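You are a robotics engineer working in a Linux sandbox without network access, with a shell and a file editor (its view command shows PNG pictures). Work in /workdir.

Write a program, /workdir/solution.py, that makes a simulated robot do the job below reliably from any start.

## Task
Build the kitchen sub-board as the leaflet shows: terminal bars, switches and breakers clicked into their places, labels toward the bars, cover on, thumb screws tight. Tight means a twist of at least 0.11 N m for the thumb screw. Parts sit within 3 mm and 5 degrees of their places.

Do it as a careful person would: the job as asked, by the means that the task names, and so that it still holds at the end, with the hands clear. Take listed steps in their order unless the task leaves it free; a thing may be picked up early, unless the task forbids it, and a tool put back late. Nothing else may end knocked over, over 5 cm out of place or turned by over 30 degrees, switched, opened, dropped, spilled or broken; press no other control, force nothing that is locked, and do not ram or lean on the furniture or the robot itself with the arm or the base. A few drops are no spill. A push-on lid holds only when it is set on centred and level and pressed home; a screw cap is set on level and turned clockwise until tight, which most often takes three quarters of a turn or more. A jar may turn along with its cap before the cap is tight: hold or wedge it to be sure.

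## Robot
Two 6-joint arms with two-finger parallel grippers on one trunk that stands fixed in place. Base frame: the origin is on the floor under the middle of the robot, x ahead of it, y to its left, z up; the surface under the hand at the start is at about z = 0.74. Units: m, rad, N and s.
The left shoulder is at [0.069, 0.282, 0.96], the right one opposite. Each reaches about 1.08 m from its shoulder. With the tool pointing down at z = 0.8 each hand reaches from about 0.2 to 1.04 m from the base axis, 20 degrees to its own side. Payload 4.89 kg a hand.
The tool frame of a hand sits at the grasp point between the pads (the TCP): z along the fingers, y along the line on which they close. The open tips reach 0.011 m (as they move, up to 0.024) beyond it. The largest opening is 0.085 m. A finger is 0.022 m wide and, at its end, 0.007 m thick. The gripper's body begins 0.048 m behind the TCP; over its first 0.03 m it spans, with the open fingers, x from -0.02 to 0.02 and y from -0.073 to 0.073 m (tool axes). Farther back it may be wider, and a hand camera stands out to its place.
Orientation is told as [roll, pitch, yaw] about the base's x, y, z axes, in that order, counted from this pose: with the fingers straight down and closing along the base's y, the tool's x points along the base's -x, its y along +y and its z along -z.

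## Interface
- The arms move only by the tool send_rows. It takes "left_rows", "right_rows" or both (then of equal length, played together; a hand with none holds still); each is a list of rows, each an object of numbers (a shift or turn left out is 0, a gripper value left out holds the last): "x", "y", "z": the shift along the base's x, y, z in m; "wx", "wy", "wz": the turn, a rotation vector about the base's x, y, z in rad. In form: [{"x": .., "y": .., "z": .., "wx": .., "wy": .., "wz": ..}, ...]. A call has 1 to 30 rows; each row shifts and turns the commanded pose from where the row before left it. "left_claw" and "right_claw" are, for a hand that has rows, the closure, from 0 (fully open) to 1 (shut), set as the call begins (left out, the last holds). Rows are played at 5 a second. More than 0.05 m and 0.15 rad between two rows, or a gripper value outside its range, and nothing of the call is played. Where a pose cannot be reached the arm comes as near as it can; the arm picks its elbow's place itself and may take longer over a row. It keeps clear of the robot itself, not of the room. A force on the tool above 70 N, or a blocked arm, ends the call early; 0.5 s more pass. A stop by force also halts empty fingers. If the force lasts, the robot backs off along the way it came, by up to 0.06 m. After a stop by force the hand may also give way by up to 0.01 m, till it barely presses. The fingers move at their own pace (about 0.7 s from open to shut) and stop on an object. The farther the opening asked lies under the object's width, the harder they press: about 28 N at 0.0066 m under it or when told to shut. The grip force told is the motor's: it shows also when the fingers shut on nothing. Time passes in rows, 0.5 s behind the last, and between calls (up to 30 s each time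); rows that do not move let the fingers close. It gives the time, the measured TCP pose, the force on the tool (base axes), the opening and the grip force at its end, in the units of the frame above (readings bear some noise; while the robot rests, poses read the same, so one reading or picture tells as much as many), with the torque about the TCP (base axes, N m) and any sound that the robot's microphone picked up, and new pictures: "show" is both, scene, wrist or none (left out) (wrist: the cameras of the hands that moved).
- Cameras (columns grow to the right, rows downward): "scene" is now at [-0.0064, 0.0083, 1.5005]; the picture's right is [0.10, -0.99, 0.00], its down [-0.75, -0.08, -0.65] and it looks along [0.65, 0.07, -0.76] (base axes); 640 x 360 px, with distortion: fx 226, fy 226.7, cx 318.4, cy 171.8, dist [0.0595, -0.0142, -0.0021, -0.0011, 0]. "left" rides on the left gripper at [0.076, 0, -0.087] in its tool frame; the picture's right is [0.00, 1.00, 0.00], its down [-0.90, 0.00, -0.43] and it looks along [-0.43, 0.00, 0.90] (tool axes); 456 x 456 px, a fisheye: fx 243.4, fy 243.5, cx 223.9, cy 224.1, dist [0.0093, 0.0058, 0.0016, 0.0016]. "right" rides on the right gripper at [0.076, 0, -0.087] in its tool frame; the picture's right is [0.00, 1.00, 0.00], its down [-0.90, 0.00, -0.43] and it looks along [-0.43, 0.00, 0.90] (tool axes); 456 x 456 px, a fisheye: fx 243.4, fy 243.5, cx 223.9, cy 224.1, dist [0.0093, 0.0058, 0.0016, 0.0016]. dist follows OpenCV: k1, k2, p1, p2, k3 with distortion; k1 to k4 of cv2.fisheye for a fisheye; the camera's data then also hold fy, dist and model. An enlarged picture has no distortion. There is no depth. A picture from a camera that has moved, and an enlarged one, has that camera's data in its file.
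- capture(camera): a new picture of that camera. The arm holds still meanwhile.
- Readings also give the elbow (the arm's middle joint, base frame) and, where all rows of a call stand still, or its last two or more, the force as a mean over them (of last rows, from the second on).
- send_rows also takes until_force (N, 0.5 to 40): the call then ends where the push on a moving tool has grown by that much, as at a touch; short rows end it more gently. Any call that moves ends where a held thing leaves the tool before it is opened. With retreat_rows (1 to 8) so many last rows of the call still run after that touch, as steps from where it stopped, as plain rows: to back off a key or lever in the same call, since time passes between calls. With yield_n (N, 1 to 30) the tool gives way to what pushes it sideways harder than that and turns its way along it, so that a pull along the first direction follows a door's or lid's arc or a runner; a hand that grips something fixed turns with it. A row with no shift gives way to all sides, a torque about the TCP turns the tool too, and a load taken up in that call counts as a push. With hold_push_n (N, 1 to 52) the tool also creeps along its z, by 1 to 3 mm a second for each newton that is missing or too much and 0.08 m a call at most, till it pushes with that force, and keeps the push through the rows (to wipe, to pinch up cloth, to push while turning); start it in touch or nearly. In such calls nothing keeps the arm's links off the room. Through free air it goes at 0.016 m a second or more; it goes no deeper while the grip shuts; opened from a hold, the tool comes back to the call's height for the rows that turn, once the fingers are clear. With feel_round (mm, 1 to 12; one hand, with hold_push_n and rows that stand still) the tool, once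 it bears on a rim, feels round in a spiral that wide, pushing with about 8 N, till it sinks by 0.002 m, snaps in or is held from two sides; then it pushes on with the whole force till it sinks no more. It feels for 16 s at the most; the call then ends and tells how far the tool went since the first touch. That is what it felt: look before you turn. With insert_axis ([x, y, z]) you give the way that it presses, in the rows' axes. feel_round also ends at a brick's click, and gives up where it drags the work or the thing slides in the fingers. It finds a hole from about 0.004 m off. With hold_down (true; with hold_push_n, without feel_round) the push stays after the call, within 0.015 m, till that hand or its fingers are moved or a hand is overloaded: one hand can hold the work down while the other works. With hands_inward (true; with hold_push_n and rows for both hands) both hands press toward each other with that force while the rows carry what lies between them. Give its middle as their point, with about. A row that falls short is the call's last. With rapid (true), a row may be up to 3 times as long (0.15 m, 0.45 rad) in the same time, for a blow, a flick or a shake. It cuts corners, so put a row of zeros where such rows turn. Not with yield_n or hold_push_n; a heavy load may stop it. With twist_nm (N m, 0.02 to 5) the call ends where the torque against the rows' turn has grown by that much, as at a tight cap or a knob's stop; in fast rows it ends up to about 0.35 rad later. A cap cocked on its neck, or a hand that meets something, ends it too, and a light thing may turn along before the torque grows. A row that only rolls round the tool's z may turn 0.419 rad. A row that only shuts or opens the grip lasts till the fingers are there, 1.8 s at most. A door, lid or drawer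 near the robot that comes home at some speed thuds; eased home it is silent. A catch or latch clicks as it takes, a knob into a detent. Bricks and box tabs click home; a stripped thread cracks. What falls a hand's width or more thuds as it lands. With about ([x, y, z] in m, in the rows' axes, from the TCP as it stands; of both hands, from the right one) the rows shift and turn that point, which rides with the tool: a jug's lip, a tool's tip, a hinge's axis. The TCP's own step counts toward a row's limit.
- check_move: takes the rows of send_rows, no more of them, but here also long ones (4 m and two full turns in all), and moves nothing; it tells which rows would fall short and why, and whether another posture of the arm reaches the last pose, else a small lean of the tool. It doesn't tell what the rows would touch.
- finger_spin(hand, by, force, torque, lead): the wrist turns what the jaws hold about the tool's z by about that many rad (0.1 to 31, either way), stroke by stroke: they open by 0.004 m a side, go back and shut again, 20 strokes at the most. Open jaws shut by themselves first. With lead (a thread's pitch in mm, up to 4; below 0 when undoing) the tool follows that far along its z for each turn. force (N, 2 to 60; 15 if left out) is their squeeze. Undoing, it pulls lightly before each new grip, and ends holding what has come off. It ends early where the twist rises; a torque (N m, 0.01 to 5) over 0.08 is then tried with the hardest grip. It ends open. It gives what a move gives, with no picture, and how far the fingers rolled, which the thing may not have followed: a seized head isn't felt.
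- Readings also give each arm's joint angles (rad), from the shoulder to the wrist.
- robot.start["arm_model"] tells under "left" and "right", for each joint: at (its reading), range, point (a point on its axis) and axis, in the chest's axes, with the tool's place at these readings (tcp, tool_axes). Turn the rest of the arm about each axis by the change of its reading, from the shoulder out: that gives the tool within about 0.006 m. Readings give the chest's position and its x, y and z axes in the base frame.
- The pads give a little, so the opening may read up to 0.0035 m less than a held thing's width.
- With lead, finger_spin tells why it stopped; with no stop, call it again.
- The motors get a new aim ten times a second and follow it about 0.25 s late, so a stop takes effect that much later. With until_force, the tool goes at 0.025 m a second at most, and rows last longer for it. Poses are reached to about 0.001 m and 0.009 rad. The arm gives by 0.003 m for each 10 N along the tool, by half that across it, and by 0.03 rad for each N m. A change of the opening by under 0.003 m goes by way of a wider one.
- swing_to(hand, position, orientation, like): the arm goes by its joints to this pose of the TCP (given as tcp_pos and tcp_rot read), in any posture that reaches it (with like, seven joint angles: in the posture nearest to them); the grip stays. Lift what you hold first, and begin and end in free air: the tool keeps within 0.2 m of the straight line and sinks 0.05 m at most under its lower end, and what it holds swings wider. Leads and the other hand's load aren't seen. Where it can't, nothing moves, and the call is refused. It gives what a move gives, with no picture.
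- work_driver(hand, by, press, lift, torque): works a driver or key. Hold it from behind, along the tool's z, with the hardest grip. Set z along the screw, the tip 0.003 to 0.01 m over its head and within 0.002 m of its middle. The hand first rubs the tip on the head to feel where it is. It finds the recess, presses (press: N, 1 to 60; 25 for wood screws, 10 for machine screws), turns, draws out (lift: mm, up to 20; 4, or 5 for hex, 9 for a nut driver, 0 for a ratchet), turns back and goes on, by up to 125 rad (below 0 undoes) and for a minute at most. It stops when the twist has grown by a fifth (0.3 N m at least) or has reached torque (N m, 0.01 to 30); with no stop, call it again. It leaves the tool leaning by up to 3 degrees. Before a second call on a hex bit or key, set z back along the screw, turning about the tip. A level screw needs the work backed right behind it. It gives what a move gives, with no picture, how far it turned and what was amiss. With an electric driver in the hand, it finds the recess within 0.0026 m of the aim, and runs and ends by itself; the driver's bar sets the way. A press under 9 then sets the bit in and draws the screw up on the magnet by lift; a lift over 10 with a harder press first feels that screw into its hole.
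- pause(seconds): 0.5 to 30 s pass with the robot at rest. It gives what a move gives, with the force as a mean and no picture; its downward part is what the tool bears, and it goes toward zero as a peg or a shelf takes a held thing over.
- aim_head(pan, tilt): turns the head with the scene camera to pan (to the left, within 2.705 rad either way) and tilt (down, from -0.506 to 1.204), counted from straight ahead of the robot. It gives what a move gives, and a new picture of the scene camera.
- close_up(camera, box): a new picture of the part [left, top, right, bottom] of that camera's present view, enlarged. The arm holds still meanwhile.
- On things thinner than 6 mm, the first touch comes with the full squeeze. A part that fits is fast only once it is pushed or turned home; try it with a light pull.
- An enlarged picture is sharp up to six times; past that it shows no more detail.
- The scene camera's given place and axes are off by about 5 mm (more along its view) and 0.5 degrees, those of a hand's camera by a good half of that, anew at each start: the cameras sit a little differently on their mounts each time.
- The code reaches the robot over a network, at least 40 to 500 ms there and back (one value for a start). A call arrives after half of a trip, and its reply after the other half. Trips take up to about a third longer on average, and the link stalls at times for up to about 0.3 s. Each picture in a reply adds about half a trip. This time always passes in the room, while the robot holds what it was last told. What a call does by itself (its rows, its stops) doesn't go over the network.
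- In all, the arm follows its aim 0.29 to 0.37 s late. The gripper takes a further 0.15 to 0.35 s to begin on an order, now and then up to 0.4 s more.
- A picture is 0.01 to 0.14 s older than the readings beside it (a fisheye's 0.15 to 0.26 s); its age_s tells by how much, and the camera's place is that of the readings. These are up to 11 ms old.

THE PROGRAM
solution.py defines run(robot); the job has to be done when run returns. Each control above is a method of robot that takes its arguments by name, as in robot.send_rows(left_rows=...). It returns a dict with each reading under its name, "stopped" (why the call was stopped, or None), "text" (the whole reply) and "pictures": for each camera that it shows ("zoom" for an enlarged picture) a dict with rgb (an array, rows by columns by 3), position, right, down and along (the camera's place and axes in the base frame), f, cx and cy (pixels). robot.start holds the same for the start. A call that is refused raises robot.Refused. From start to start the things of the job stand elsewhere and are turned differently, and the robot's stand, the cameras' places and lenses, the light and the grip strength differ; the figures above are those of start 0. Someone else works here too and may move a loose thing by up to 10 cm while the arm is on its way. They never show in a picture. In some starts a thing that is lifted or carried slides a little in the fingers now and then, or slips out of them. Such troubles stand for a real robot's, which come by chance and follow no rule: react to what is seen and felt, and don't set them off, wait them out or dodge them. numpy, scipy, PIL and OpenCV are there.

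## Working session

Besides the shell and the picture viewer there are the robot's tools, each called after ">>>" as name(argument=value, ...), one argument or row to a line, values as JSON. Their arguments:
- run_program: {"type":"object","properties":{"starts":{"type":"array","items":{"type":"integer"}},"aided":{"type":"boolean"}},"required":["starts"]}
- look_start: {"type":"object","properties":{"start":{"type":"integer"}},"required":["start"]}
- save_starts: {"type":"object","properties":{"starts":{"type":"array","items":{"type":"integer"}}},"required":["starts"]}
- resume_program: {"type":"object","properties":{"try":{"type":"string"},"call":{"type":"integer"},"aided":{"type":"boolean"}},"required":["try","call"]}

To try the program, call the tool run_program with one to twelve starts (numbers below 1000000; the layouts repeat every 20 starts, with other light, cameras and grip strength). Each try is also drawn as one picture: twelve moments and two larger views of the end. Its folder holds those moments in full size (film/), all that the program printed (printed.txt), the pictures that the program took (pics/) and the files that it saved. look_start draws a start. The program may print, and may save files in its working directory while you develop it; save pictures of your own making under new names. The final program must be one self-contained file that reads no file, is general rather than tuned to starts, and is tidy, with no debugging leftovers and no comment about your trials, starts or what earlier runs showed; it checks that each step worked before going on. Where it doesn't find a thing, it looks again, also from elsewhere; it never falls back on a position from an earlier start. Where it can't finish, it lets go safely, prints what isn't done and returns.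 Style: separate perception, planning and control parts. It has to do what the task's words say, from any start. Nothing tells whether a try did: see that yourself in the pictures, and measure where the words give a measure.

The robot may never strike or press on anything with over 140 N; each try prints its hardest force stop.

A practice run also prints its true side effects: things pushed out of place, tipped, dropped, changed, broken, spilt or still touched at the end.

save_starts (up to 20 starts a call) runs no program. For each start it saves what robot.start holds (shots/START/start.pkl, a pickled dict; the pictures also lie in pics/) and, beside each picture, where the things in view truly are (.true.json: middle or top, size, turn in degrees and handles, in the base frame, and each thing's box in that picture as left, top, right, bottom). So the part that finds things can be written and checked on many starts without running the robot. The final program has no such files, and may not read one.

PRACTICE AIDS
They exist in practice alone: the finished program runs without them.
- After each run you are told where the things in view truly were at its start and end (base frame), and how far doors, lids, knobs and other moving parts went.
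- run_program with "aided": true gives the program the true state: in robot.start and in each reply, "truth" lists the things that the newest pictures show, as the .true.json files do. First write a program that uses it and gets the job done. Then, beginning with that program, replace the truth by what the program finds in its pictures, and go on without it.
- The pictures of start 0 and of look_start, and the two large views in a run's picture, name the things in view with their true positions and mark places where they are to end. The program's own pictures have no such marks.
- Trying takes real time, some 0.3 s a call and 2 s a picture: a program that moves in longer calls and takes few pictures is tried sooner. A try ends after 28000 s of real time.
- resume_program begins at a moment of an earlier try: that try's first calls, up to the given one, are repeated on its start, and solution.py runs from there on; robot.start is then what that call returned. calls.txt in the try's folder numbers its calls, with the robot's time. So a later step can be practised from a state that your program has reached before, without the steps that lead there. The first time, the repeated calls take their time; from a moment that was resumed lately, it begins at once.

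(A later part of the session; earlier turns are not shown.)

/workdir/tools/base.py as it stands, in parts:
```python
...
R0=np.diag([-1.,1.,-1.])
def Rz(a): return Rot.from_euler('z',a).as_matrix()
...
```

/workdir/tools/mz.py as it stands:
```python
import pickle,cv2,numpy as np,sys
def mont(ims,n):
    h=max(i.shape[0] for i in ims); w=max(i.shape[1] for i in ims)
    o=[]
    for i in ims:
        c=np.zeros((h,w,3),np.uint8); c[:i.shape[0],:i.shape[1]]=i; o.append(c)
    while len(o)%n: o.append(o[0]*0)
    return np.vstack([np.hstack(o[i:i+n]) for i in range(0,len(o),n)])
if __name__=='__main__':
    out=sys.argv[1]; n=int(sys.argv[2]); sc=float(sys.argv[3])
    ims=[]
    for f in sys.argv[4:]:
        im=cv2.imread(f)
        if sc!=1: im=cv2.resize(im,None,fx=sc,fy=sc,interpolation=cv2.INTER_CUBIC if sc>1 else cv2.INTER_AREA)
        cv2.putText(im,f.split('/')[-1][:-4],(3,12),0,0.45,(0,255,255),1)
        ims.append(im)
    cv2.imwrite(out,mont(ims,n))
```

>>> run_program(
  starts=[11],
  aided=true,
)

```text
start 11: the program ran to its end; ended at 120 s after 115 calls; force stops 0; side effects: none; picture: runs/003_start11/film.png
truly, at the start (base frame, m): sub-board back box middle [0.58, -0.03, 0.775], turned -90.0 degrees; sub-board cover middle [0.567, 0.275, 0.776], turned -90.0 degrees; red main switch middle [0.722, -0.421, 0.787], turned -109.0 degrees; grey trip switch middle [0.553, -0.22, 0.787], turned 104.0 degrees; purple hob breaker middle [0.555, -0.335, 0.787], turned -90.0 degrees; orange oven breaker middle [0.695, -0.273, 0.787], turned -90.0 degrees; teal socket breaker middle [0.555, -0.397, 0.787], turned -90.0 degrees; yellow light breaker middle [0.695, -0.335, 0.787], turned -90.0 degrees; blue terminal bar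 middle [0.917, 0.214, 0.752], turned -63.0 degrees; green terminal bar middle [0.846, 0.226, 0.752], turned -148.0 degrees; thumb screw middle [0.718, 0.419, 0.754], turned -127.0 degrees; thumb screw middle [0.662, 0.124, 0.754], turned 1.0 degrees; sub-board parts board middle [0.625, -0.335, 0.744], turned -90.0 degrees; sub-board parts board middle [0.625, 0.275, 0.753], turned -90.0 degrees; sub-board leaflet middle [0.91, -0.055, 0.873], turned -95.0 degrees; brown spares box left lid wing middle [0.739, -0.709, 0.741], turned to 0.0 degrees (shut 90.0, open 0.0)
truly, at the end (base frame, m): sub-board back box middle [0.58, -0.03, 0.775], turned -90.0 degrees; sub-board cover middle [0.567, 0.275, 0.776], turned -90.0 degrees; red main switch middle [0.722, -0.421, 0.787], turned -109.0 degrees; grey trip switch middle [0.553, -0.22, 0.787], turned 104.0 degrees; purple hob breaker middle [0.555, -0.335, 0.787], turned -90.0 degrees; orange oven breaker middle [0.695, -0.273, 0.787], turned -90.0 degrees; teal socket breaker middle [0.555, -0.397, 0.787], turned -90.0 degrees; yellow light breaker middle [0.695, -0.335, 0.787], turned -90.0 degrees; blue terminal bar middle [0.917, 0.214, 0.752], turned -63.0 degrees; green terminal bar middle [0.846, 0.226, 0.752], turned -148.0 degrees; thumb screw middle [0.718, 0.419, 0.754], turned -127.0 degrees; thumb screw middle [0.662, 0.124, 0.754], turned 1.0 degrees; sub-board parts board middle [0.625, -0.335, 0.744], turned -90.0 degrees; sub-board leaflet middle [0.91, -0.055, 0.873], turned -95.0 degrees; sub-board parts board middle [0.625, 0.275, 0.753], turned -90.0 degrees
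truly, parts that move: brown spares box left lid wing turns from 90 (shut) to 0 (open) degrees: 0 at the start, 0 to 0 on the way, 0 at the end
0.3] 0.085
  left t=51.6 err [ 1.2  0.6 -1.4] [-0. -2. -2.] None [0.4, 0.4, -0.2] 0.085
  left t=54.4 err [-0.5 -0.3  0.1] [-0.7  1.9  1. ] None [0.5, -0.4, 0.6] 0.085
  left t=55.7 err [-0.5 -0.2  0.2] [-1.9 -0.7  1. ] None [-0.5, 0.0, 0.0] 0.085
  left t=58.5 err [-0.4  0.6 -0.4] [ 0. -2. -1.] None [-0.8, 1.0, 0.3] 0.085
  left t=59.8 err [-0.4  0.5 -0.4] [ 2. -3. -3.] None [-1.0, 0.6, -0.5] 0.085
  left t=63.2 err [0.4 0.1 0.9] [ 0. -4.  0.] None [0.0, -0.4, 0.1] 0.085
  left t=64.5 err [0.3 0.1 1. ] [-2. -5. -2.] None [1.3, 0.0, -0.3] 0.085
  left t=66.3 err [-0.   0.7 -1.1] [-2.  2.  7.] None [0.0, -0.5, 0.5] 0.085
  left t=67.6 err [ 0.1  0.4 -1. ] [-0.  5.  7.] None [0.3, -0.1, 0.6] 0.085
  left t=71.0 err [0.4 0.5 0.8] [ 0.  4. -5.] None [-0.4, 0.1, 0.7] 0.085
  left t=72.3 err [0.4 0.5 0.8] [ 0.  4. -6.] None [0.0, -0.1, 0.2] 0.085
  left t=75.7 err [1.1 0.8 0.4] [-5.  2.  2.] None [0.2, -1.2, 0.1] 0.085
  left t=77.0 err [1.1 1.2 0. ] [-5.  4.  4.] None [-0.7, 0.1, 0.1] 0.085
  left t=78.8 err [-0.8  0.2 -0.2] [ 2. -7.  4.] None [-0.6, 0.4, -0.1] 0.085
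  left t=80.1 err [-0.7  0.  -0.4] [ 2. -3.  4.] None [0.0, 0.7, 0.5] 0.085
  left t=82.7 err [ 0.1 -0.5  0.9] [-5.   0.4 -6. ] None [-0.6, 0.5, -0.6] 0.085
  left t=84.0 err [ 0.  -0.5  1. ] [-3.9 -1.3 -6. ] None [0.6, -0.6, -0.5] 0.085
  left t=87.2 err [0.7 0.1 0. ] [-0.  3.  2.] None [-0.3, 0.5, 0.5] 0.085
  right t=89.7 err [ 0.4 -0.7 -0.5] [-4.  2.  0.] None [0.5, 0.9, 0.4] 0.0852
  right t=90.9 err [ 0.3 -1.  -0.7] [0. 0. 0.] None [-0.5, 0.0, -0.3] 0.0852
  right t=93.2 err [-0.2 -0.1 -0.2] [ 0. -4.  0.] None [-0.2, 0.6, 0.3] 0.0852
  right t=94.4 err [-0.  -0.2 -0.1] [0. 0. 0.] None [-0.4, -0.3, 0.1] 0.0852
  right t=98.3 err [-0.  -0.2  1.4] [2. 3. 1.] None [-0.2, -0.7, 0.4] 0.0852
  right t=99.6 err [-0.  -0.1  1.3] [ 2.  3. -1.] None [0.0, -0.5, -0.4] 0.0852
  right t=102.9 err [-0.1 -0.2  0.3] [0. 0. 5.] None [0.4, -0.3, -0.2] 0.0852
  right t=104.1 err [-0.1 -0.3  0.4] [-0.7 -1.9  3. ] None [1.3, -0.5, -0.6] 0.0852
  right t=107.4 err [-0.3 -0.8  0.1] [-4. -5. -3.] None [-0.5, -0.2, 0.3] 0.0852
  right t=108.7 err [-0.2 -0.9  0. ] [-2. -5. -1.] None [-0.5, -0.4, 0.7] 0.0852
  right t=112.5 err [0.5 0.  0.2] [ 3. -4.  0.] None [-0.2, 0.0, 0.1] 0.0852
  right t=113.8 err [0.5 0.  0.2] [ 3. -4.  1.] None [-0.4, 0.2, -0.3] 0.0852
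  right t=117.8 err [-0.7  0.2 -0.5] [ 4.  0. -1.] None [0.1, -0.7, 0.0] 0.0852
  right t=119.0 err [-0.7  0.3 -0. ] [ 2. -0. -3.] None [-0.1, -0.3, -0.2] 0.0852
```

```bash
cd /workdir; ls runs; cat runs/003*/printed.txt | cut -c1-600 | head -90
```

```text
002_start11
003_start11
  right t=1.6 err [-0.8  1.7  0.2] [ 2. -3.  0.] None [0.4, -1.1, 0.2] 0.0852
  left t=3.6 err [ 0.8 -0.2 -0.3] [2. 0. 0.] None [-0.7, 0.4, -0.7] 0.085
  left t=4.9 err [ 0.8  0.  -0.4] [0. 0. 0.] None [-0.5, -0.1, 0.9] 0.085
  left t=7.6 err [-1.4  0.4 -0.1] [ 0. -2.  0.] None [0.1, -0.5, -0.2] 0.085
  left t=8.9 err [-1.2  0.6 -0.2] [0. 0. 0.] None [-1.1, 0.1, -0.4] 0.085
  left t=13.3 err [ 0.9 -0.5  0. ] [2. 2. 1.] None [-0.3, 0.3, 0.6] 0.085
  left t=14.5 err [ 0.9 -0.4  0.1] [-0.  2.  1.] None [0.3, -0.3, 0.7] 0.085
  left t=18.2 err [-1.3  0.1  0.3] [3.1 3.2 2. ] None [-0.3, -0.1, -0.2] 0.085
  left t=19.5 err [-1.2  0.2  0.4] [1.2 2.6 2. ] None [-0.3, -0.4, -0.1] 0.085
  left t=23.2 err [-0.1 -0.6 -0.2] [ 2. -4. -1.] None [-0.2, 0.0, 0.7] 0.085
  left t=24.5 err [-0.1 -0.6 -0.2] [ 2. -4. -2.] None [-0.6, -0.6, 0.1] 0.085
  left t=27.9 err [ 0.6 -0.3 -0. ] [ 0. -4.  0.] None [0.0, 0.5, 0.4] 0.085
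  left t=29.1 err [ 0.6 -0.1 -0. ] [-0. -2. -2.] None [0.0, -0.2, 0.2] 0.085
  left t=32.6 err [-0.1  0.7 -0.2] [ 2.  3. -1.] None [0.2, -0.3, 0.0] 0.085
  left t=33.9 err [ 0.1  0.9 -0.3] [ 2.  3. -1.] None [-0.4, -0.5, 0.6] 0.085
dict_keys(['stopped', 'text', 'taken', 'truth', 'pictures']) taken t: 33.9
left_tcp_pos: [0.58, -0.0942, 0.9129]
left_tcp_rot: [0.003, -0.002, 1.569]
left_force: [-0.4, -0.5, 0.6]
left_mean force: [0.16, -0.02, 0.07]
left_wrist_torque: [0.0, 0.02, -0.02]
left_opening: 0.085
left_gripper_force: 0.1
left_joint angles: [0.595, 0.644, 0.0, 1.304, 1.944, 1.569, 2.164]
left_elbow: [0.2698, 0.2712, 1.3019]
right_tcp_pos: [0.4993, -0.4987, 1.0505]
right_tcp_rot: [0.0, 0.0, 0.0]
right_force: [0.5, -0.7, -0.6]
right_mean force: [0.08, -0.21, -0.09]
right_wrist_torque: [-0.01, -0.02, 0.02]
right_opening: 0.0852
right_gripper_force: 0.2
right_joint angles: [-0.482, -0.133, 0.0, 1.932, 1.799, 1.571, -0.482]
right_elbow: [0.0132, -0.3898, 1.3808]
chest position: [-0.0001, 0.0001, 0.9599]
chest axes: [[1.0, 0.0, 0.0], [0.0, 1.0, 0.0], [0.0, 0.0, 1.0]]
head pan, tilt: [-0.079, 0.859]
  left t=37.6 err [0.3 0.9 2. ] [-9. -2.  6.] None [0.3, 0.8, 0.2] 0.085
  left t=38.8 err [0.1 0.6 1.8] [-4. -2.  3.] None [-0.8, -0.2, -0.2] 0.085
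  left t=42.2 err [-0.6 -1.  -1.3] [-2.  3. -2.] None [-0.1, -0.4, 0.7] 0.085
  left t=43.5 err [-0.7 -1.  -1.4] [-2.  3.  0.] None [0.0, 0.0, 0.1] 0.085
  left t=45.5 err [-0.1  0.1  1.3] [-2. -2. -0.] None [-0.4, 0.3, 0.8] 0.085
  left t=46.9 err [-0.  -0.1  1.2] [-3. -2. -0.] None [-0.2, -1.6, 0.2] 0.085
  left t=50.3 err [ 1.2  0.5 -1.5] [-0. -2. -2.] None [0.3, -0.2, -0.3] 0.085
  left t=51.6 err [ 1.2  0.6 -1.4] [-0. -2. -2.] None [0.4, 0.4, -0.2] 0.085
  left t=54.4 err [-0.5 -0.3  0.1] [-0.7  1.9  1. ] None [0.5, -0.4, 0.6] 0.085
  left t=55.7 err [-0.5 -0.2  0.2] [-1.9 -0.7  1. ] None [-0.5, 0.0, 0.0] 0.085
  left t=58.5 err [-0.4  0.6 -0.4] [ 0. -2. -1.] None [-0.8, 1.0, 0.3] 0.085
  left t=59.8 err [-0.4  0.5 -0.4] [ 2. -3. -3.] None [-1.0, 0.6, -0.5] 0.085
  left t=63.2 err [0.4 0.1 0.9] [ 0. -4.  0.] None [0.0, -0.4, 0.1] 0.085
  left t=64.5 err [0.3 0.1 1. ] [-2. -5. -2.] None [1.3, 0.0, -0.3] 0.085
  left t=66.3 err [-0.   0.7 -1.1] [-2.  2.  7.] None [0.0, -0.5, 0.5] 0.085
  left t=67.6 err [ 0.1  0.4 -1. ] [-0.  5.  7.] None [0.3, -0.1, 0.6] 0.085
  left t=71.0 err [0.4 0.5 0.8] [ 0.  4. -5.] None [-0.4, 0.1, 0.7] 0.085
  left t=72.3 err [0.4 0.5 0.8] [ 0.  4. -6.] None [0.0, -0.1, 0.2] 0.085
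  left t=75.7 err [1.1 0.8 0.4] [-5.  2.  2.] None [0.2, -1.2, 0.1] 0.085
  left t=77.0 err [1.1 1.2 0. ] [-5.  4.  4.] None [-0.7, 0.1, 0.1] 0.085
  left t=78.8 err [-0.8  0.2 -0.2] [ 2. -7.  4.] None [-0.6, 0.4, -0.1] 0.085
  left t=80.1 err [-0.7  0.  -0.4] [ 2. -3.  4.] None [0.0, 0.7, 0.5] 0.085
  left t=82.7 err [ 0.1 -0.5  0.9] [-5.   0.4 -6. ] None [-0.6, 0.5, -0.6] 0.085
  left t=84.0 err [ 0.  -0.5  1. ] [-3.9 -1.3 -6. ] None [0.6, -0.6, -0.5] 0.085
  left t=87.2 err [0.7 0.1 0. ] [-0.  3.  2.] None [-0.3, 0.5, 0.5] 0.085
  right t=89.7 err [ 0.4 -0.7 -0.5] [-4.  2.  0.] None [0.5, 0.9, 0.4] 0.0852
  right t=90.9 err [ 0.3 -1.  -0.7] [0. 0. 0.] None [-0.5, 0.0, -0.3] 0.0852
  right t=93.2 err [-0.2 -0.1 -0.2] [ 0. -4.  0.] None [-0.2, 0.6, 0.3] 0.0852
  right t=94.4 err [-0.  -0.2 -0.1] [0. 0. 0.] None [-0.4, -0.3, 0.1] 0.0852
  right t=98.3 err [-0.  -0.2  1.4] [2. 3. 1.] None [-0.2, -0.7, 0.4] 0.0852
  right t=99.6 err [-0.  -0.1  1.3] [ 2.  3. -1.] None [0.0, -0.5, -0.4] 0.0852
  right t=102.9 err [-0.1 -0.2  0.3] [0. 0. 5.] None [0.4, -0.3, -0.2] 0.0852
  right t=104.1 err [-0.1 -0.3  0.4] [-0.7 -1.9  3. ] None [1.3, -0.5, -0.6] 0.0852
  right t=107.4 err [-0.3 -0.8  0.1] [-4. -5. -3.] None [-0.5, -0.2, 0.3] 0.0852
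  right t=108.7 err [-0.2 -0.9  0. ] [-2. -5. -1.] None [-0.5, -0.4, 0.7] 0.0852
  right t=112.5 err [0.5 0.  0.2] [ 3. -4.  0.] None [-0.2, 0.0, 0.1] 0.0852
  right t=113.8 err [0.5 0.  0.2] [ 3. -4.  1.] None [-0.4, 0.2, -0.3] 0.0852
  right t=117.8 err [-0.7  0.2 -0.5] [ 4.  0. -1.] None [0.1, -0.7, 0.0] 0.0852
  right t=119.0 err [-0.7  0.3 -0. ] [ 2. -0. -3.] None [-0.1, -0.3, -0.2] 0.0852
```

```bash
cd /workdir; cat > tools/c1.py <<'E'
import sys; sys.path.insert(0,'tools')
from base import *
from mz import mont
L=pickle.load(open('runs/003_start11/log.pkl','rb'))
np.set_printoptions(precision=4,suppress=True,linewidth=200)
for i,e in enumerate(L):
    h=e['hand'];p=e['pic']; r=e['read']
    P=np.array(r[h+'_tcp_pos']);R=Rot.from_euler('xyz',r[h+'_tcp_rot']).as_matrix()@R0
    C=np.c_[p['right'],p['down'],p['along']]
    if i%3==0: print(i,e['tag'],h,R.T@(p['position']-P)*1000,Rot.from_matrix(R.T@C).as_euler('zyx')*1000,p['f'],p['age_s'],p['position'])
for tag in('box','boxq','cover'):
    ims=[e['pic']['rgb'][:,:,::-1].copy() for e in L if e['tag']==tag]
    cv2.imwrite(f'view/{tag}.png',mont(ims[:12],4 if tag!='cover' else 3))
E
python3 tools/c1.py
```

```text
0 box left [ 75.8   0.6 -87. ] [1569.6255 -444.952    -0.7262] 290.9 0.246 [ 0.581  -0.0294  1.0396]
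3 boxq left [ 75.8   0.6 -87. ] [1569.6255 -444.952    -0.7262] 783.0 0.229 [ 0.581  -0.0294  1.0396]
6 boxq left [ 76.1   0.6 -86.9] [1569.2515 -445.1325   -0.5109] 792.3 0.238 [ 0.4376 -0.0288  0.9999]
9 boxq left [ 76.1   0.6 -86.9] [1569.2514 -445.1756   -0.511 ] 902.8 0.217 [ 0.4376 -0.0288  0.9999]
12 boxq left [ 76.8001  -0.136  -86.9999] [1569.7907 -444.1476   -1.1376] 757.0 0.218 [0.5807 0.1115 1.0003]
15 box left [ 76.5052  -0.4591 -86.5524] [1568.7482 -444.0502   -0.6194] 389.2 0.233 [0.7123 0.0181 1.    ]
18 boxq left [ 76.5052  -0.4591 -86.5524] [1568.8084 -444.1593   -0.5783] 933.9 0.226 [0.7123 0.0181 1.    ]
21 box left [ 76.2279   0.5472 -86.7526] [1569.0984 -445.4985   -2.3587] 361.8 0.226 [ 0.5004 -0.0294  1.0275]
24 boxq left [ 75.8254  -0.1754 -87.0527] [1569.5082 -444.2445   -1.5406] 904.6 0.247 [ 0.5803 -0.1702  0.9998]
27 boxfull left [ 75.8254  -0.1754 -87.0527] [1569.4844 -444.2443   -1.596 ] 243.4 0.226 [ 0.5803 -0.1702  0.9998]
30 cover left [ 76.226    0.6388 -87.0549] [1570.4568 -444.9217   -0.9758] 377.7 0.226 [0.4141 0.2758 1.0139]
33 screw left [ 76.7732  -0.1083 -86.8473] [1568.4448 -445.1545   -1.8086] 1701.1 0.245 [0.7174 0.55   0.9434]
36 screw left [ 76.0996   0.03   -86.8006] [1570.1432 -445.6596    1.4165] 1701.1 0.23 [0.7182 0.2895 0.9444]
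39 bar left [ 76.6501   0.4009 -86.8077] [1568.334  -444.1866   -0.0486] 1627.7 0.241 [0.77   0.3456 0.9588]
42 red right [ 76.6   0.  -85.6] [1569.2105 -445.2651   -1.4543] 1011.1 0.232 [ 0.5527 -0.221   1.0349]
45 red right [ 76.8   0.  -85.7] [1569.6541 -444.8185   -1.0922] 973.7 0.235 [ 0.411  -0.2202  0.9919]
48 red right [ 76.4288   0.5203 -85.9519] [1569.6996 -444.7392    0.0306] 249.3 0.222 [ 0.5525 -0.3818  0.9783]
51 red right [ 75.5774   0.3745 -85.749 ] [1570.5042 -445.3868    1.1737] 260.1 0.224 [ 0.704  -0.2742  0.9775]
54 red right [ 76.2741   0.6335 -85.9519] [1569.1534 -445.3041   -1.0979] 295.2 0.229 [ 0.5517 -0.221   1.0361]
57 red right [ 76.7576   0.0345 -85.808 ] [1568.8671 -445.0433   -1.7978] 1056.7 0.226 [ 0.4785 -0.2203  1.0245]
60 red right [ 76.571   -0.5684 -85.947 ] [1568.2749 -443.8216   -0.9116] 871.0 0.227 [ 0.5518 -0.0582  0.9773]
```

View /workdir/view/box.png

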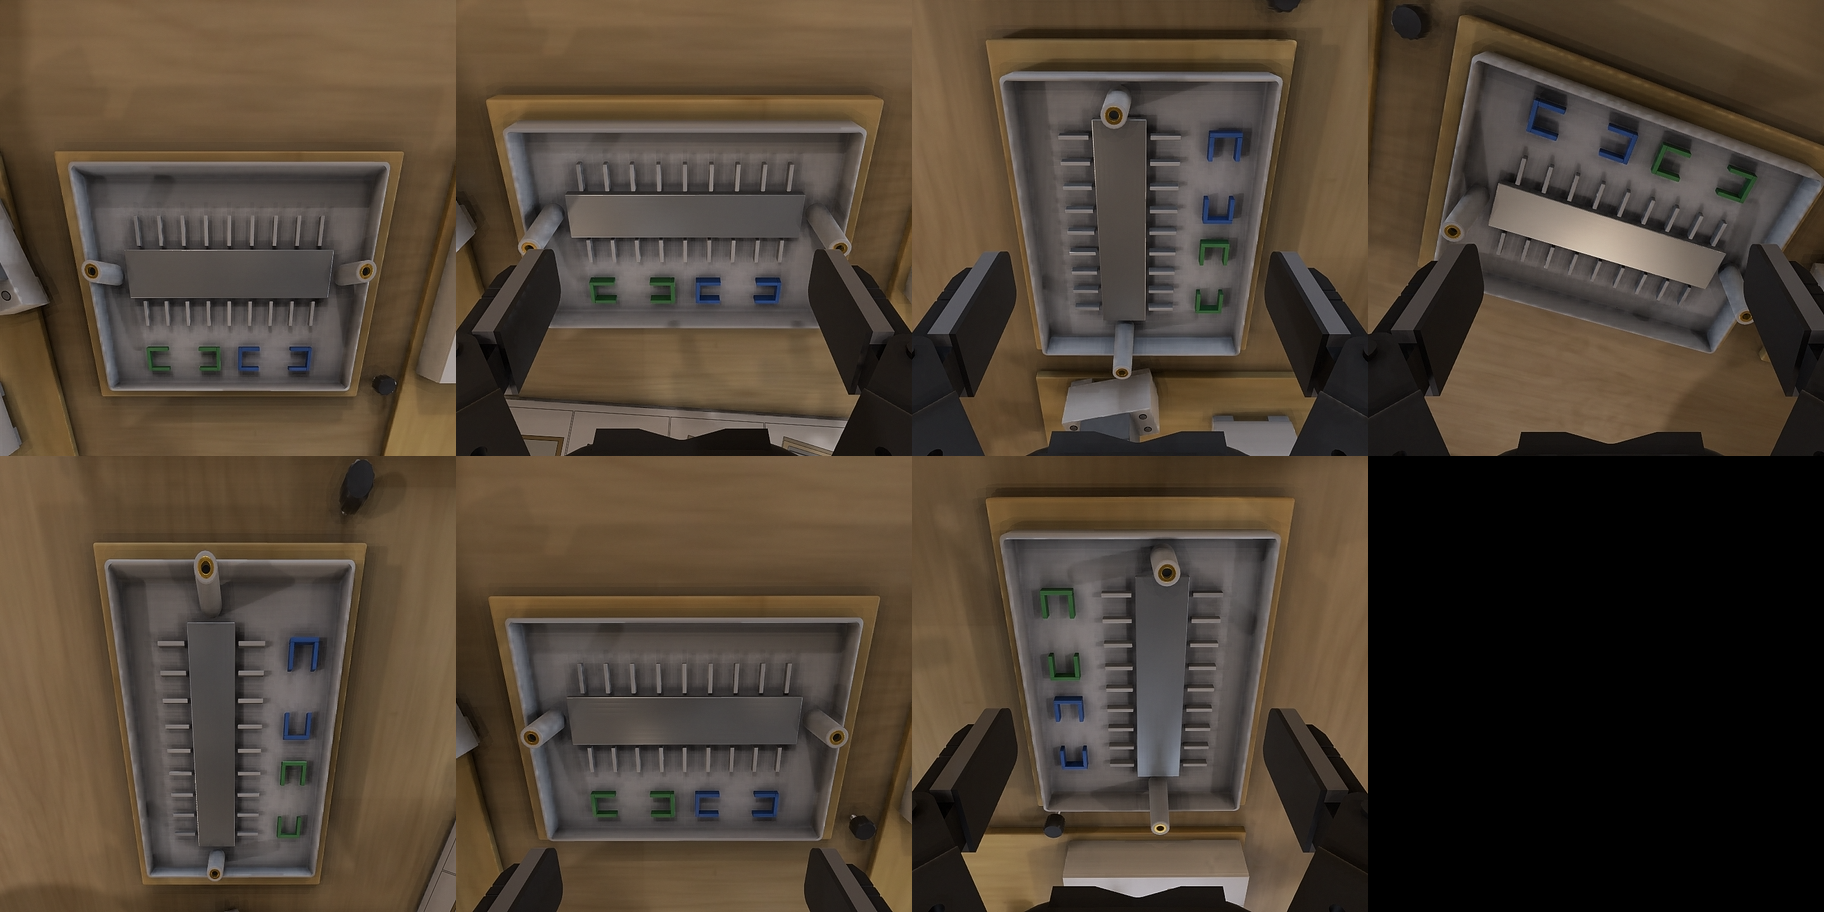

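```bash
cd /workdir; cat > tools/c2.py <<'E'
import sys; sys.path.insert(0,'tools')
from base import *
from mz import mont
L=pickle.load(open(sys.argv[1],'rb'))
ims=[]
for i in map(int,sys.argv[3:]):
    im=L[i]['pic']['rgb'][:,:,::-1].copy()
    im=(255*(im/255.)**0.7).astype(np.uint8)
    cv2.putText(im,str(i),(3,14),0,0.5,(0,255,255),1); ims.append(im)
cv2.imwrite('view/a.png',mont(ims,int(sys.argv[2])))
E
python3 tools/c2.py runs/003_start11/log.pkl 4 6 8 11 13 16 18 23 25; cp view/a.png view/b.png;  python3 tools/c2.py runs/003_start11/log.pkl 4 28 29 30 31 33 35 38 39
```

```text
(no output)
```

View /workdir/view/b.png

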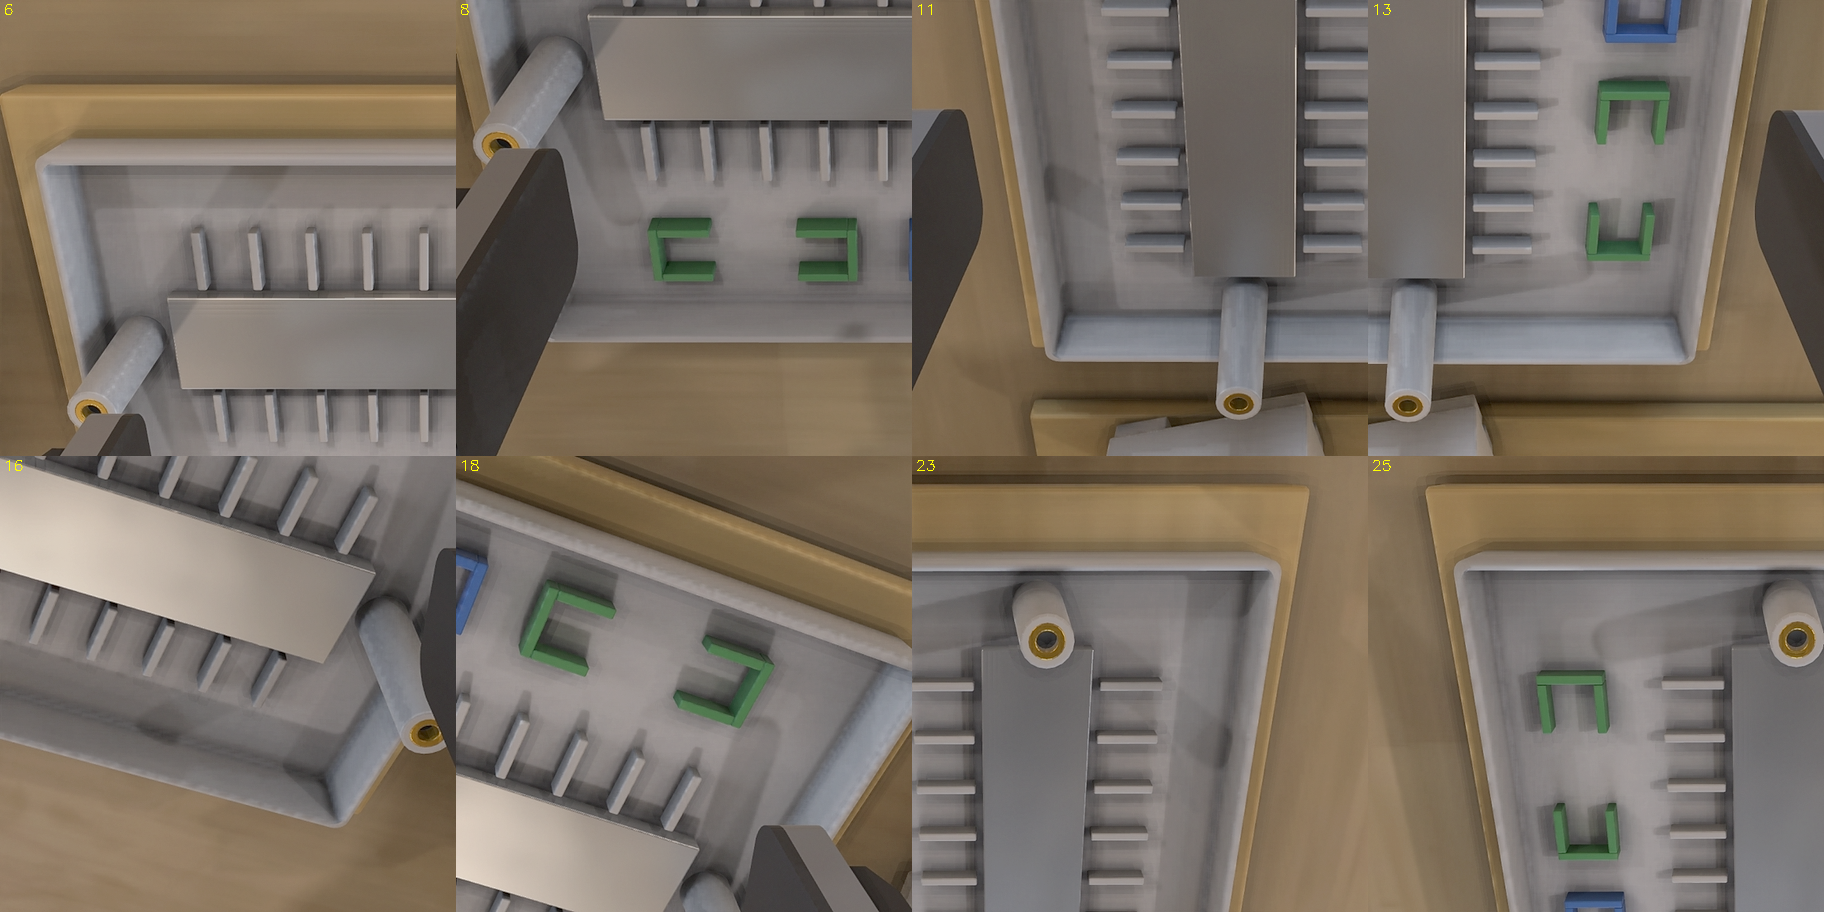

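View /workdir/view/a.png

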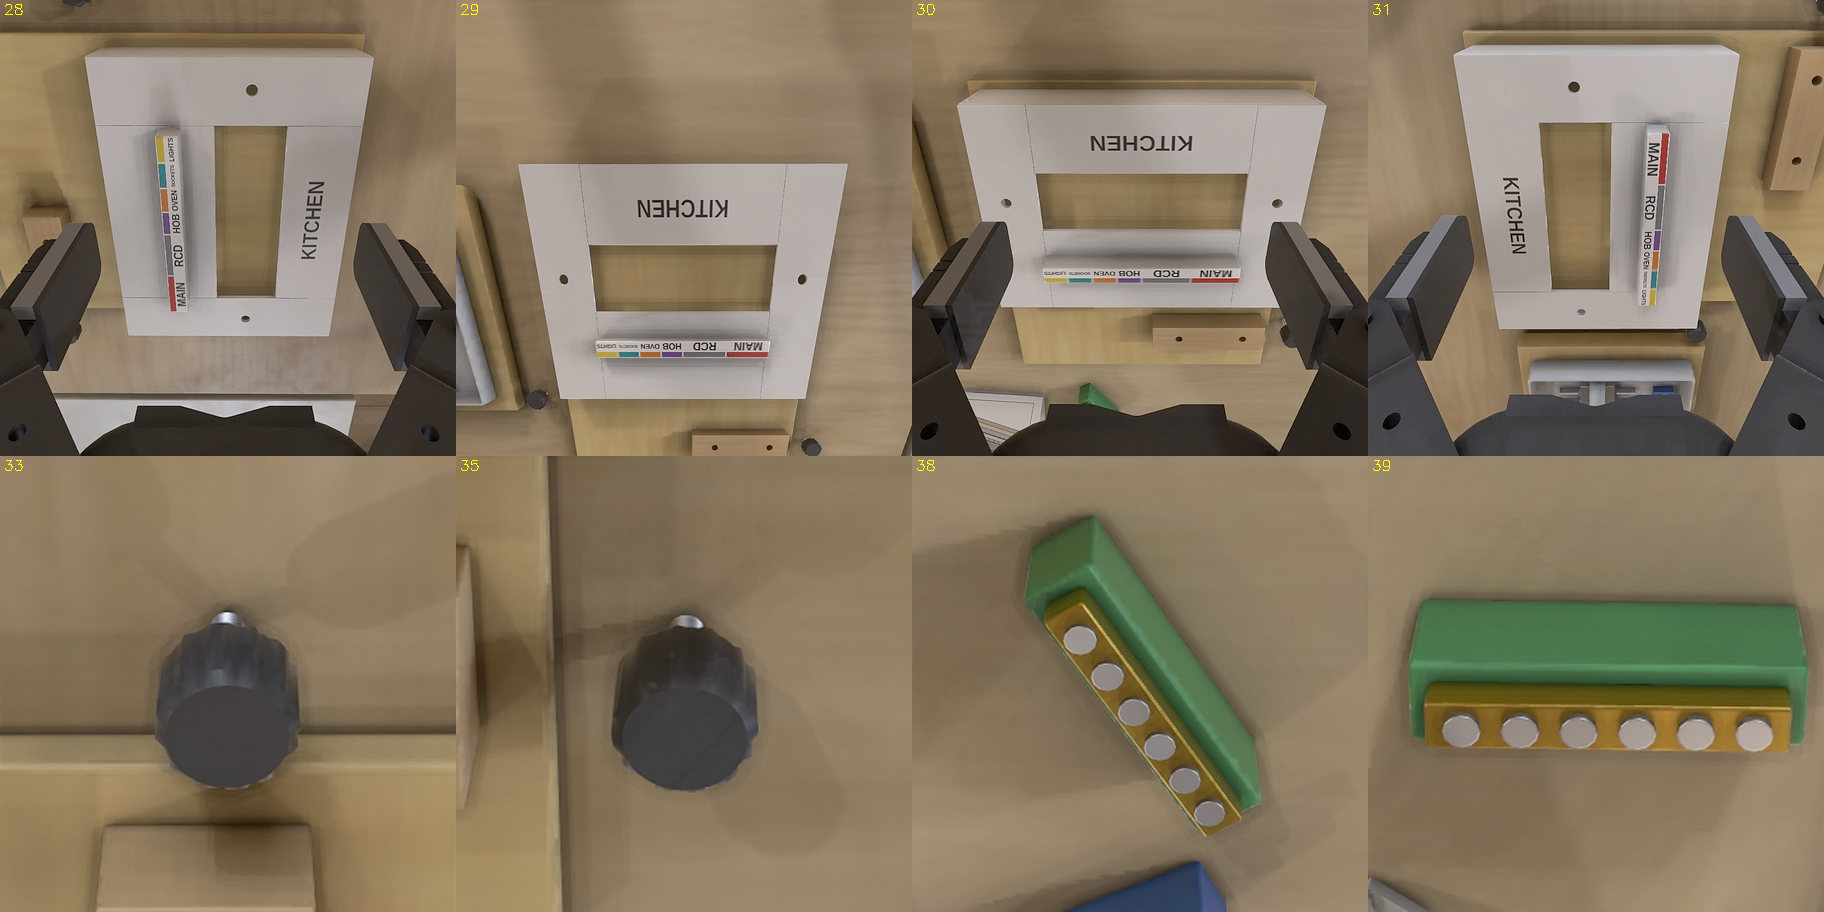

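```bash
cd /workdir; python3 tools/c2.py runs/003_start11/log.pkl 4 40 43 46 49 58 41 44 47 59 42 45 57
```

```text
(no output)
```

View /workdir/view/a.png

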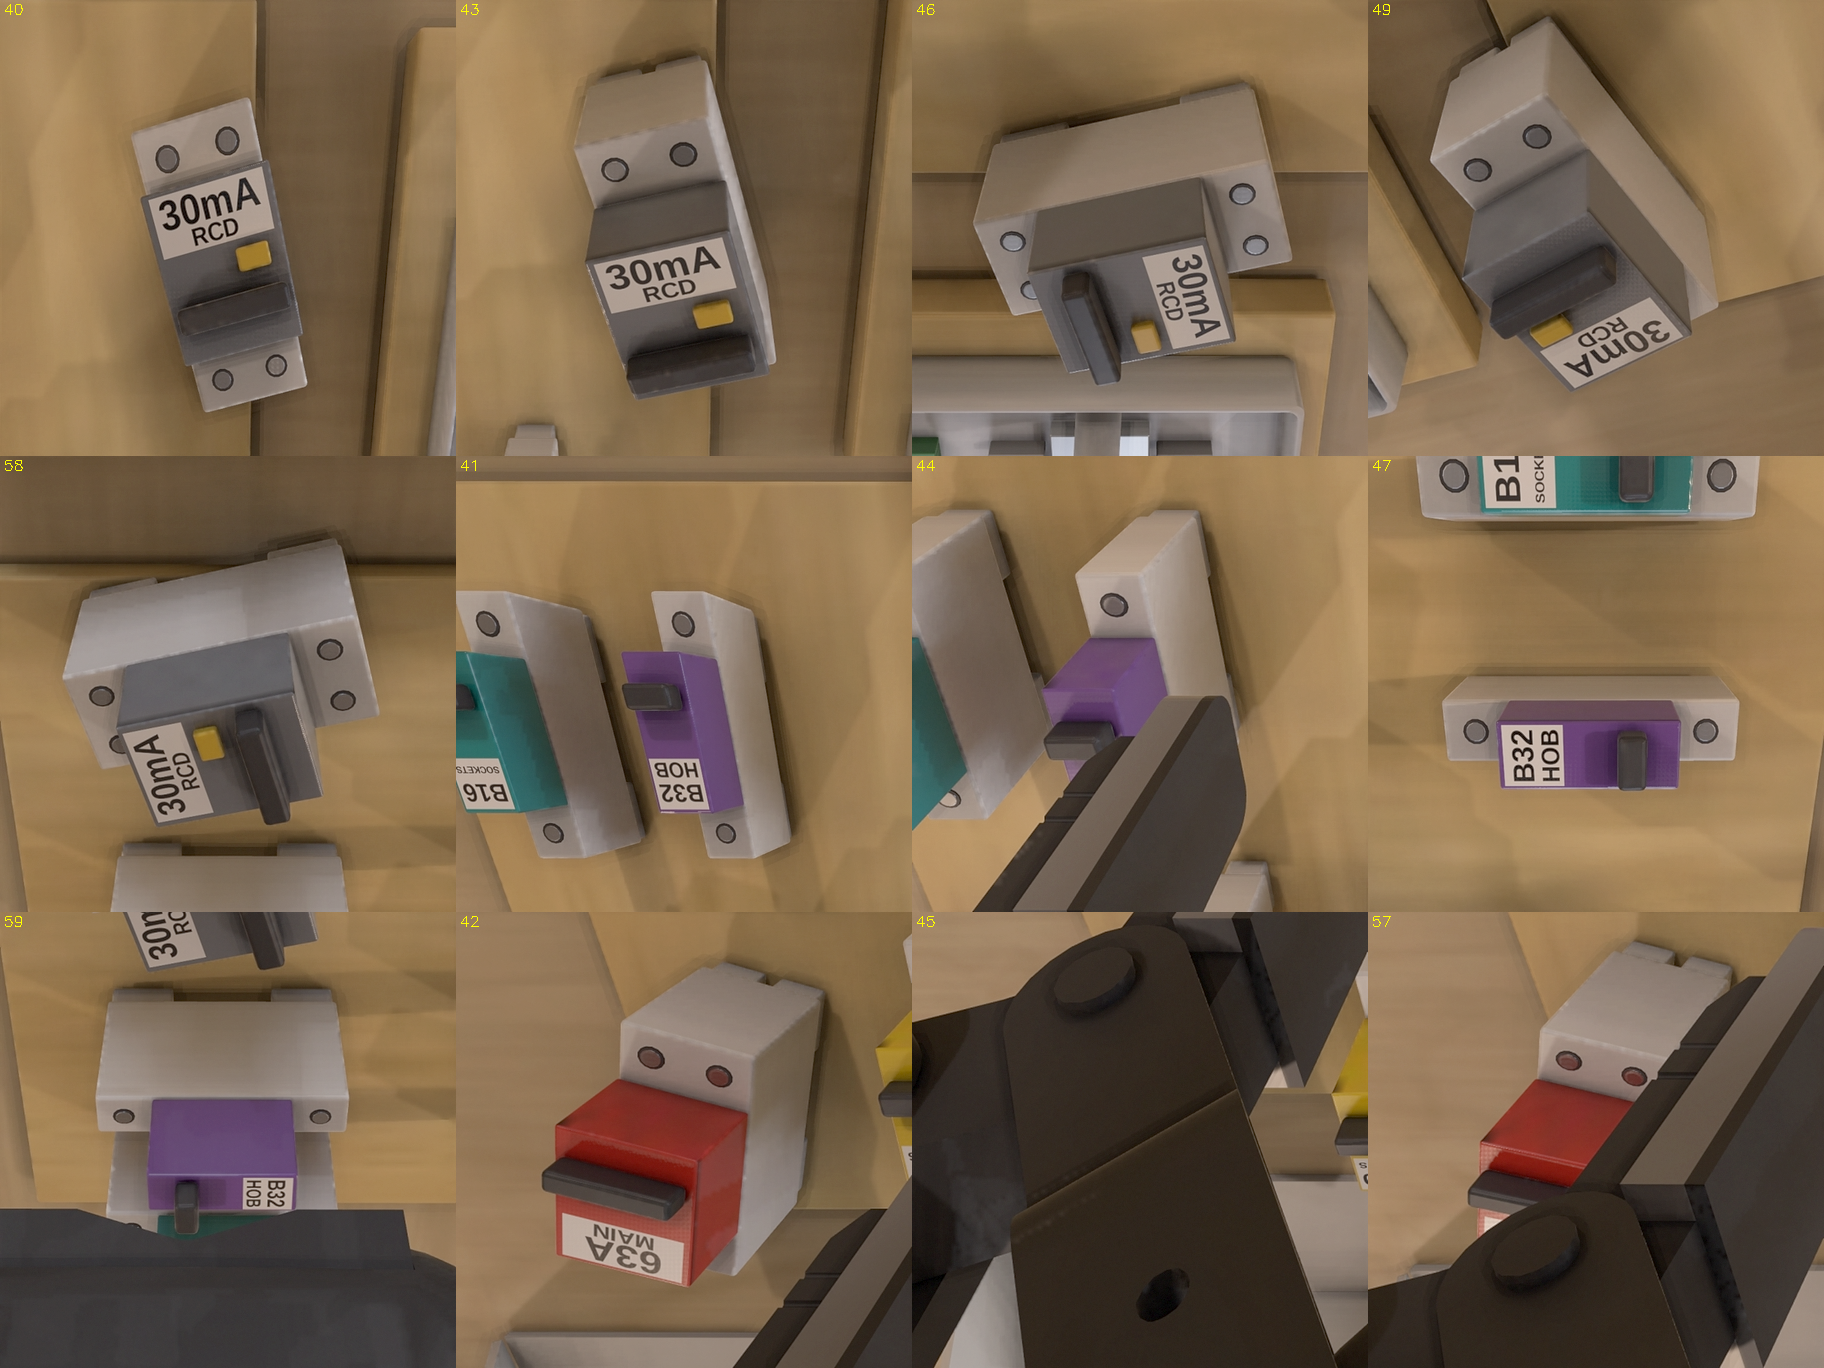

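```bash
cd /workdir; cat > tools/tri.py <<'E'
import sys; sys.path.insert(0,'tools')
from base import *
L=pickle.load(open('runs/003_start11/log.pkl','rb'))
np.set_printoptions(precision=1,suppress=True,linewidth=200)
def tri(name,obs,c,yaw):
    A=np.zeros((3,3));b=np.zeros(3); rays=[]
    for i,u,v in obs:
        p=L[i]['pic']; u%=456; v%=456
        d=p['along']+p['right']*(u-p['cx'])/p['f']+p['down']*(v-p['cy'])/p['f']; d/=np.linalg.norm(d)
        M=np.eye(3)-np.outer(d,d);A+=M;b+=M@p['position']; rays.append((M,p['position']))
    X=np.linalg.solve(A,b)
    print(name,Rz(np.radians(yaw)).T@(X-c)*1000,np.array([np.linalg.norm(M@(X-o))*1000 for M,o in rays]))
B=(np.array([0.58,-0.03,0.74]),-90)
tri('post+',[(0,91,271),(21,531,737),(10,1122,372),(22,1166,573)],*B)
tri('post-',[(0,367,271),(21,837,737),(10,1114,115),(22,1160,828)],*B)
tri('rail+-',[(0,124,250),(5,567,195),(10,1101,320),(22,1188,577)],*B)
tri('rail-+',[(0,328,298),(5,799,238),(10,1146,119),(22,1138,776)],*B)
tri('rim+-',[(0,67,162),(5,503,128),(10,1041,354),(22,1282,533)],*B)
tri('rim-+',[(0,351,391),(21,823,841),(10,1284,74),(22,1042,810)],*B)
tri('wood+-',[(0,56,152),(5,487,99),(22,1296,500)],*B)
tri('green out',[(8,650,222),(11,1589,256),(25,1607,676),(18,772,665)],*B)
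tri('green out2',[(8,654,279),(11,1652,256),(25,1537,676)],*B)
tri('green arm',[(8,711,222),(11,1590,207),(25,1608,726)],*B)
tri('green in',[(8,857,222),(11,1599,92),(25,1619,852)],*B)
tri('rib end',[(6,199,234),(11,1128,243),(23,1160,686)],*B)
tri('rib in',[(6,205,290),(11,1185,243),(23,1101,686)],*B)
C=(np.array([0.567,0.275,0.749]),-90)
tri('corner',[(28,373,57),(29,519,164),(30,958,105),(31,1499,328)],*C)
tri('hole+',[(28,252,90),(29,564,279),(30,1006,203),(31,1581,312)],*C)
tri('hole-',[(28,245,319),(29,802,279),(30,1277,203),(31,1574,87)],*C)
tri('win+-',[(28,287,126),(29,589,245),(30,1036,174),(31,1551,289)],*C)
tri('win++',[(28,215,126),(29,598,311),(30,1044,230),(31,1609,289)],*C)
tri('strip++',[(28,156,136),(29,598,357),(30,1044,282),(31,1656,305)],*C)
tri('strip+-',[(28,179,136),(29,596,342),(30,1043,268),(31,1639,305)],*C)
tri('strip-+',[(28,170,310),(29,768,357),(30,1240,282),(31,1670,133)],*C)
G=(np.array([0.553,-0.22,0.749]),104)
tri('sh',[(40,249,99),(43,714,112),(46,1291,260),(58,64,678)],*G)
tri('sh2',[(40,133,133),(43,575,149),(46,1268,158),(58,103,767)],*G)
tri('nose',[(40,269,163),(43,729,232),(46,1235,341),(58,118,729)],*G)
tri('nose2',[(40,142,199),(43,587,263),(46,1205,236),(58,156,825)],*G)
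tri('button',[(40,254,255),(43,713,315),(46,1146,338),(58,209,745)],*G)
tri('toggle',[(40,236,314),(43,691,372),(46,1092,335),(58,263,770)],*G)
tri('screw',[(40,227,141),(43,683,154),(46,1255,245),(58,101,696)],*G)
tri('label',[(40,159,256),(43,607,312),(46,1143,258)],*G)
tri('label2',[(40,262,168),(43,723,238),(46,1228,334),(58,122,735)],*G)
A=(np.array([0.846,0.226,0.74]),-148)
tri('barscrew',[(38,1080,640),(39,1461,731)],*A)
tri('barscrew',[(38,1209,813),(39,1754,734)],*A)
tri('brass',[(38,1088,600),(39,1424,703)],*A)
tri('green',[(38,1090,566),(39,1411,663)],*A)
tri('green',[(38,1093,516),(39,1422,600)],*A)
S=(np.array([0.718,0.419,0.74]),0)
tri('top',[(33,227,737),(35,686,738)],*S)
E
python3 tools/tri.py
```

```text
post+ [ 95.9 -13.7  66.5] [0.8 0.6 1.1 1.3]
post- [-96.6 -13.8  66.6] [0.2 0.5 0.8 0.7]
rail+- [ 83.1 -31.2  26.2] [1.1 0.8 2.6 1.7]
rail-+ [-84.4   3.5  26.2] [0.4 0.7 1.2 0.2]
rim+- [111.5 -82.1  36.5] [1.1 0.9 2.2 0.6]
rim-+ [-114.    83.6   34.9] [1.  0.3 1.5 1.5]
wood+- [128.3 -94.4  15.5] [0.5 0.4 0.3]
green out [69.2 21.7 38.9] [ 8.1 70.9 21.7 45.1]
green out2 [65.  17.6 64.9] [10.8 48.9 42.5]
green arm [48.   1.6 60.3] [11.  49.6 42.7]
green in [ 7.8  4.4 57.4] [10.2 46.6 39.8]
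rib end [ 70.9 -53.   24.1] [0.8 1.  0.3]
rib in [ 71.  -33.8  24.3] [1.1 1.1 0.1]
corner [115.3 -85.3  33.9] [0.9 0.7 0.4 0.9]
hole+ [ 95.6 -13.9  34.7] [0.8 0.3 0.4 0.7]
hole- [-96.3 -13.8  34.5] [1.1 0.6 0.1 0.7]
win+- [ 72.  -37.2  33.6] [0.8 0.9 0.9 1.8]
win++ [71.6  9.7 33.4] [0.3 0.  0.7 0.9]
strip++ [71.3 44.9 50.2] [0.4 0.2 0.5 0.4]
strip+- [71.2 31.8 50.2] [0.7 0.9 0.1 0.2]
strip-+ [-72.1  45.   49.5] [0.9 0.4 1.  0.6]
sh [16.6 40.4 44.9] [1.9 1.1 1.9 2.3]
sh2 [-18.3  40.1  44.8] [1.  0.9 1.4 2.7]
nose [16.2 22.  69.3] [1.6 0.9 1.6 2.7]
nose2 [-18.2  21.9  69. ] [1.5 0.6 1.7 3.1]
button [ 7.4  1.3 71.4] [1.1 0.8 1.9 2.7]
toggle [ -0.7 -10.8  75.1] [2.  1.  1.4 3.4]
screw [ 7.8 32.  45.9] [1.5 1.  2.  3. ]
label [-17.9   6.4  70.9] [0.6 1.6 1.8]
label2 [14.2 21.1 69.2] [1.4 0.4 1.9 3.1]
barscrew [21.8 -0.9 22.2] [0.4 0.4]
barscrew [-21.2  -0.6  21.9] [0.4 0.4]
brass [27.2 -5.8 21.7] [0.1 0.1]
green [29.6 -7.7 14.8] [0.5 0.5]
green [29.8 -7.7 -3.3] [0.5 0.5]
top [-0.6  0.  23.7] [0.5 0.5]
```

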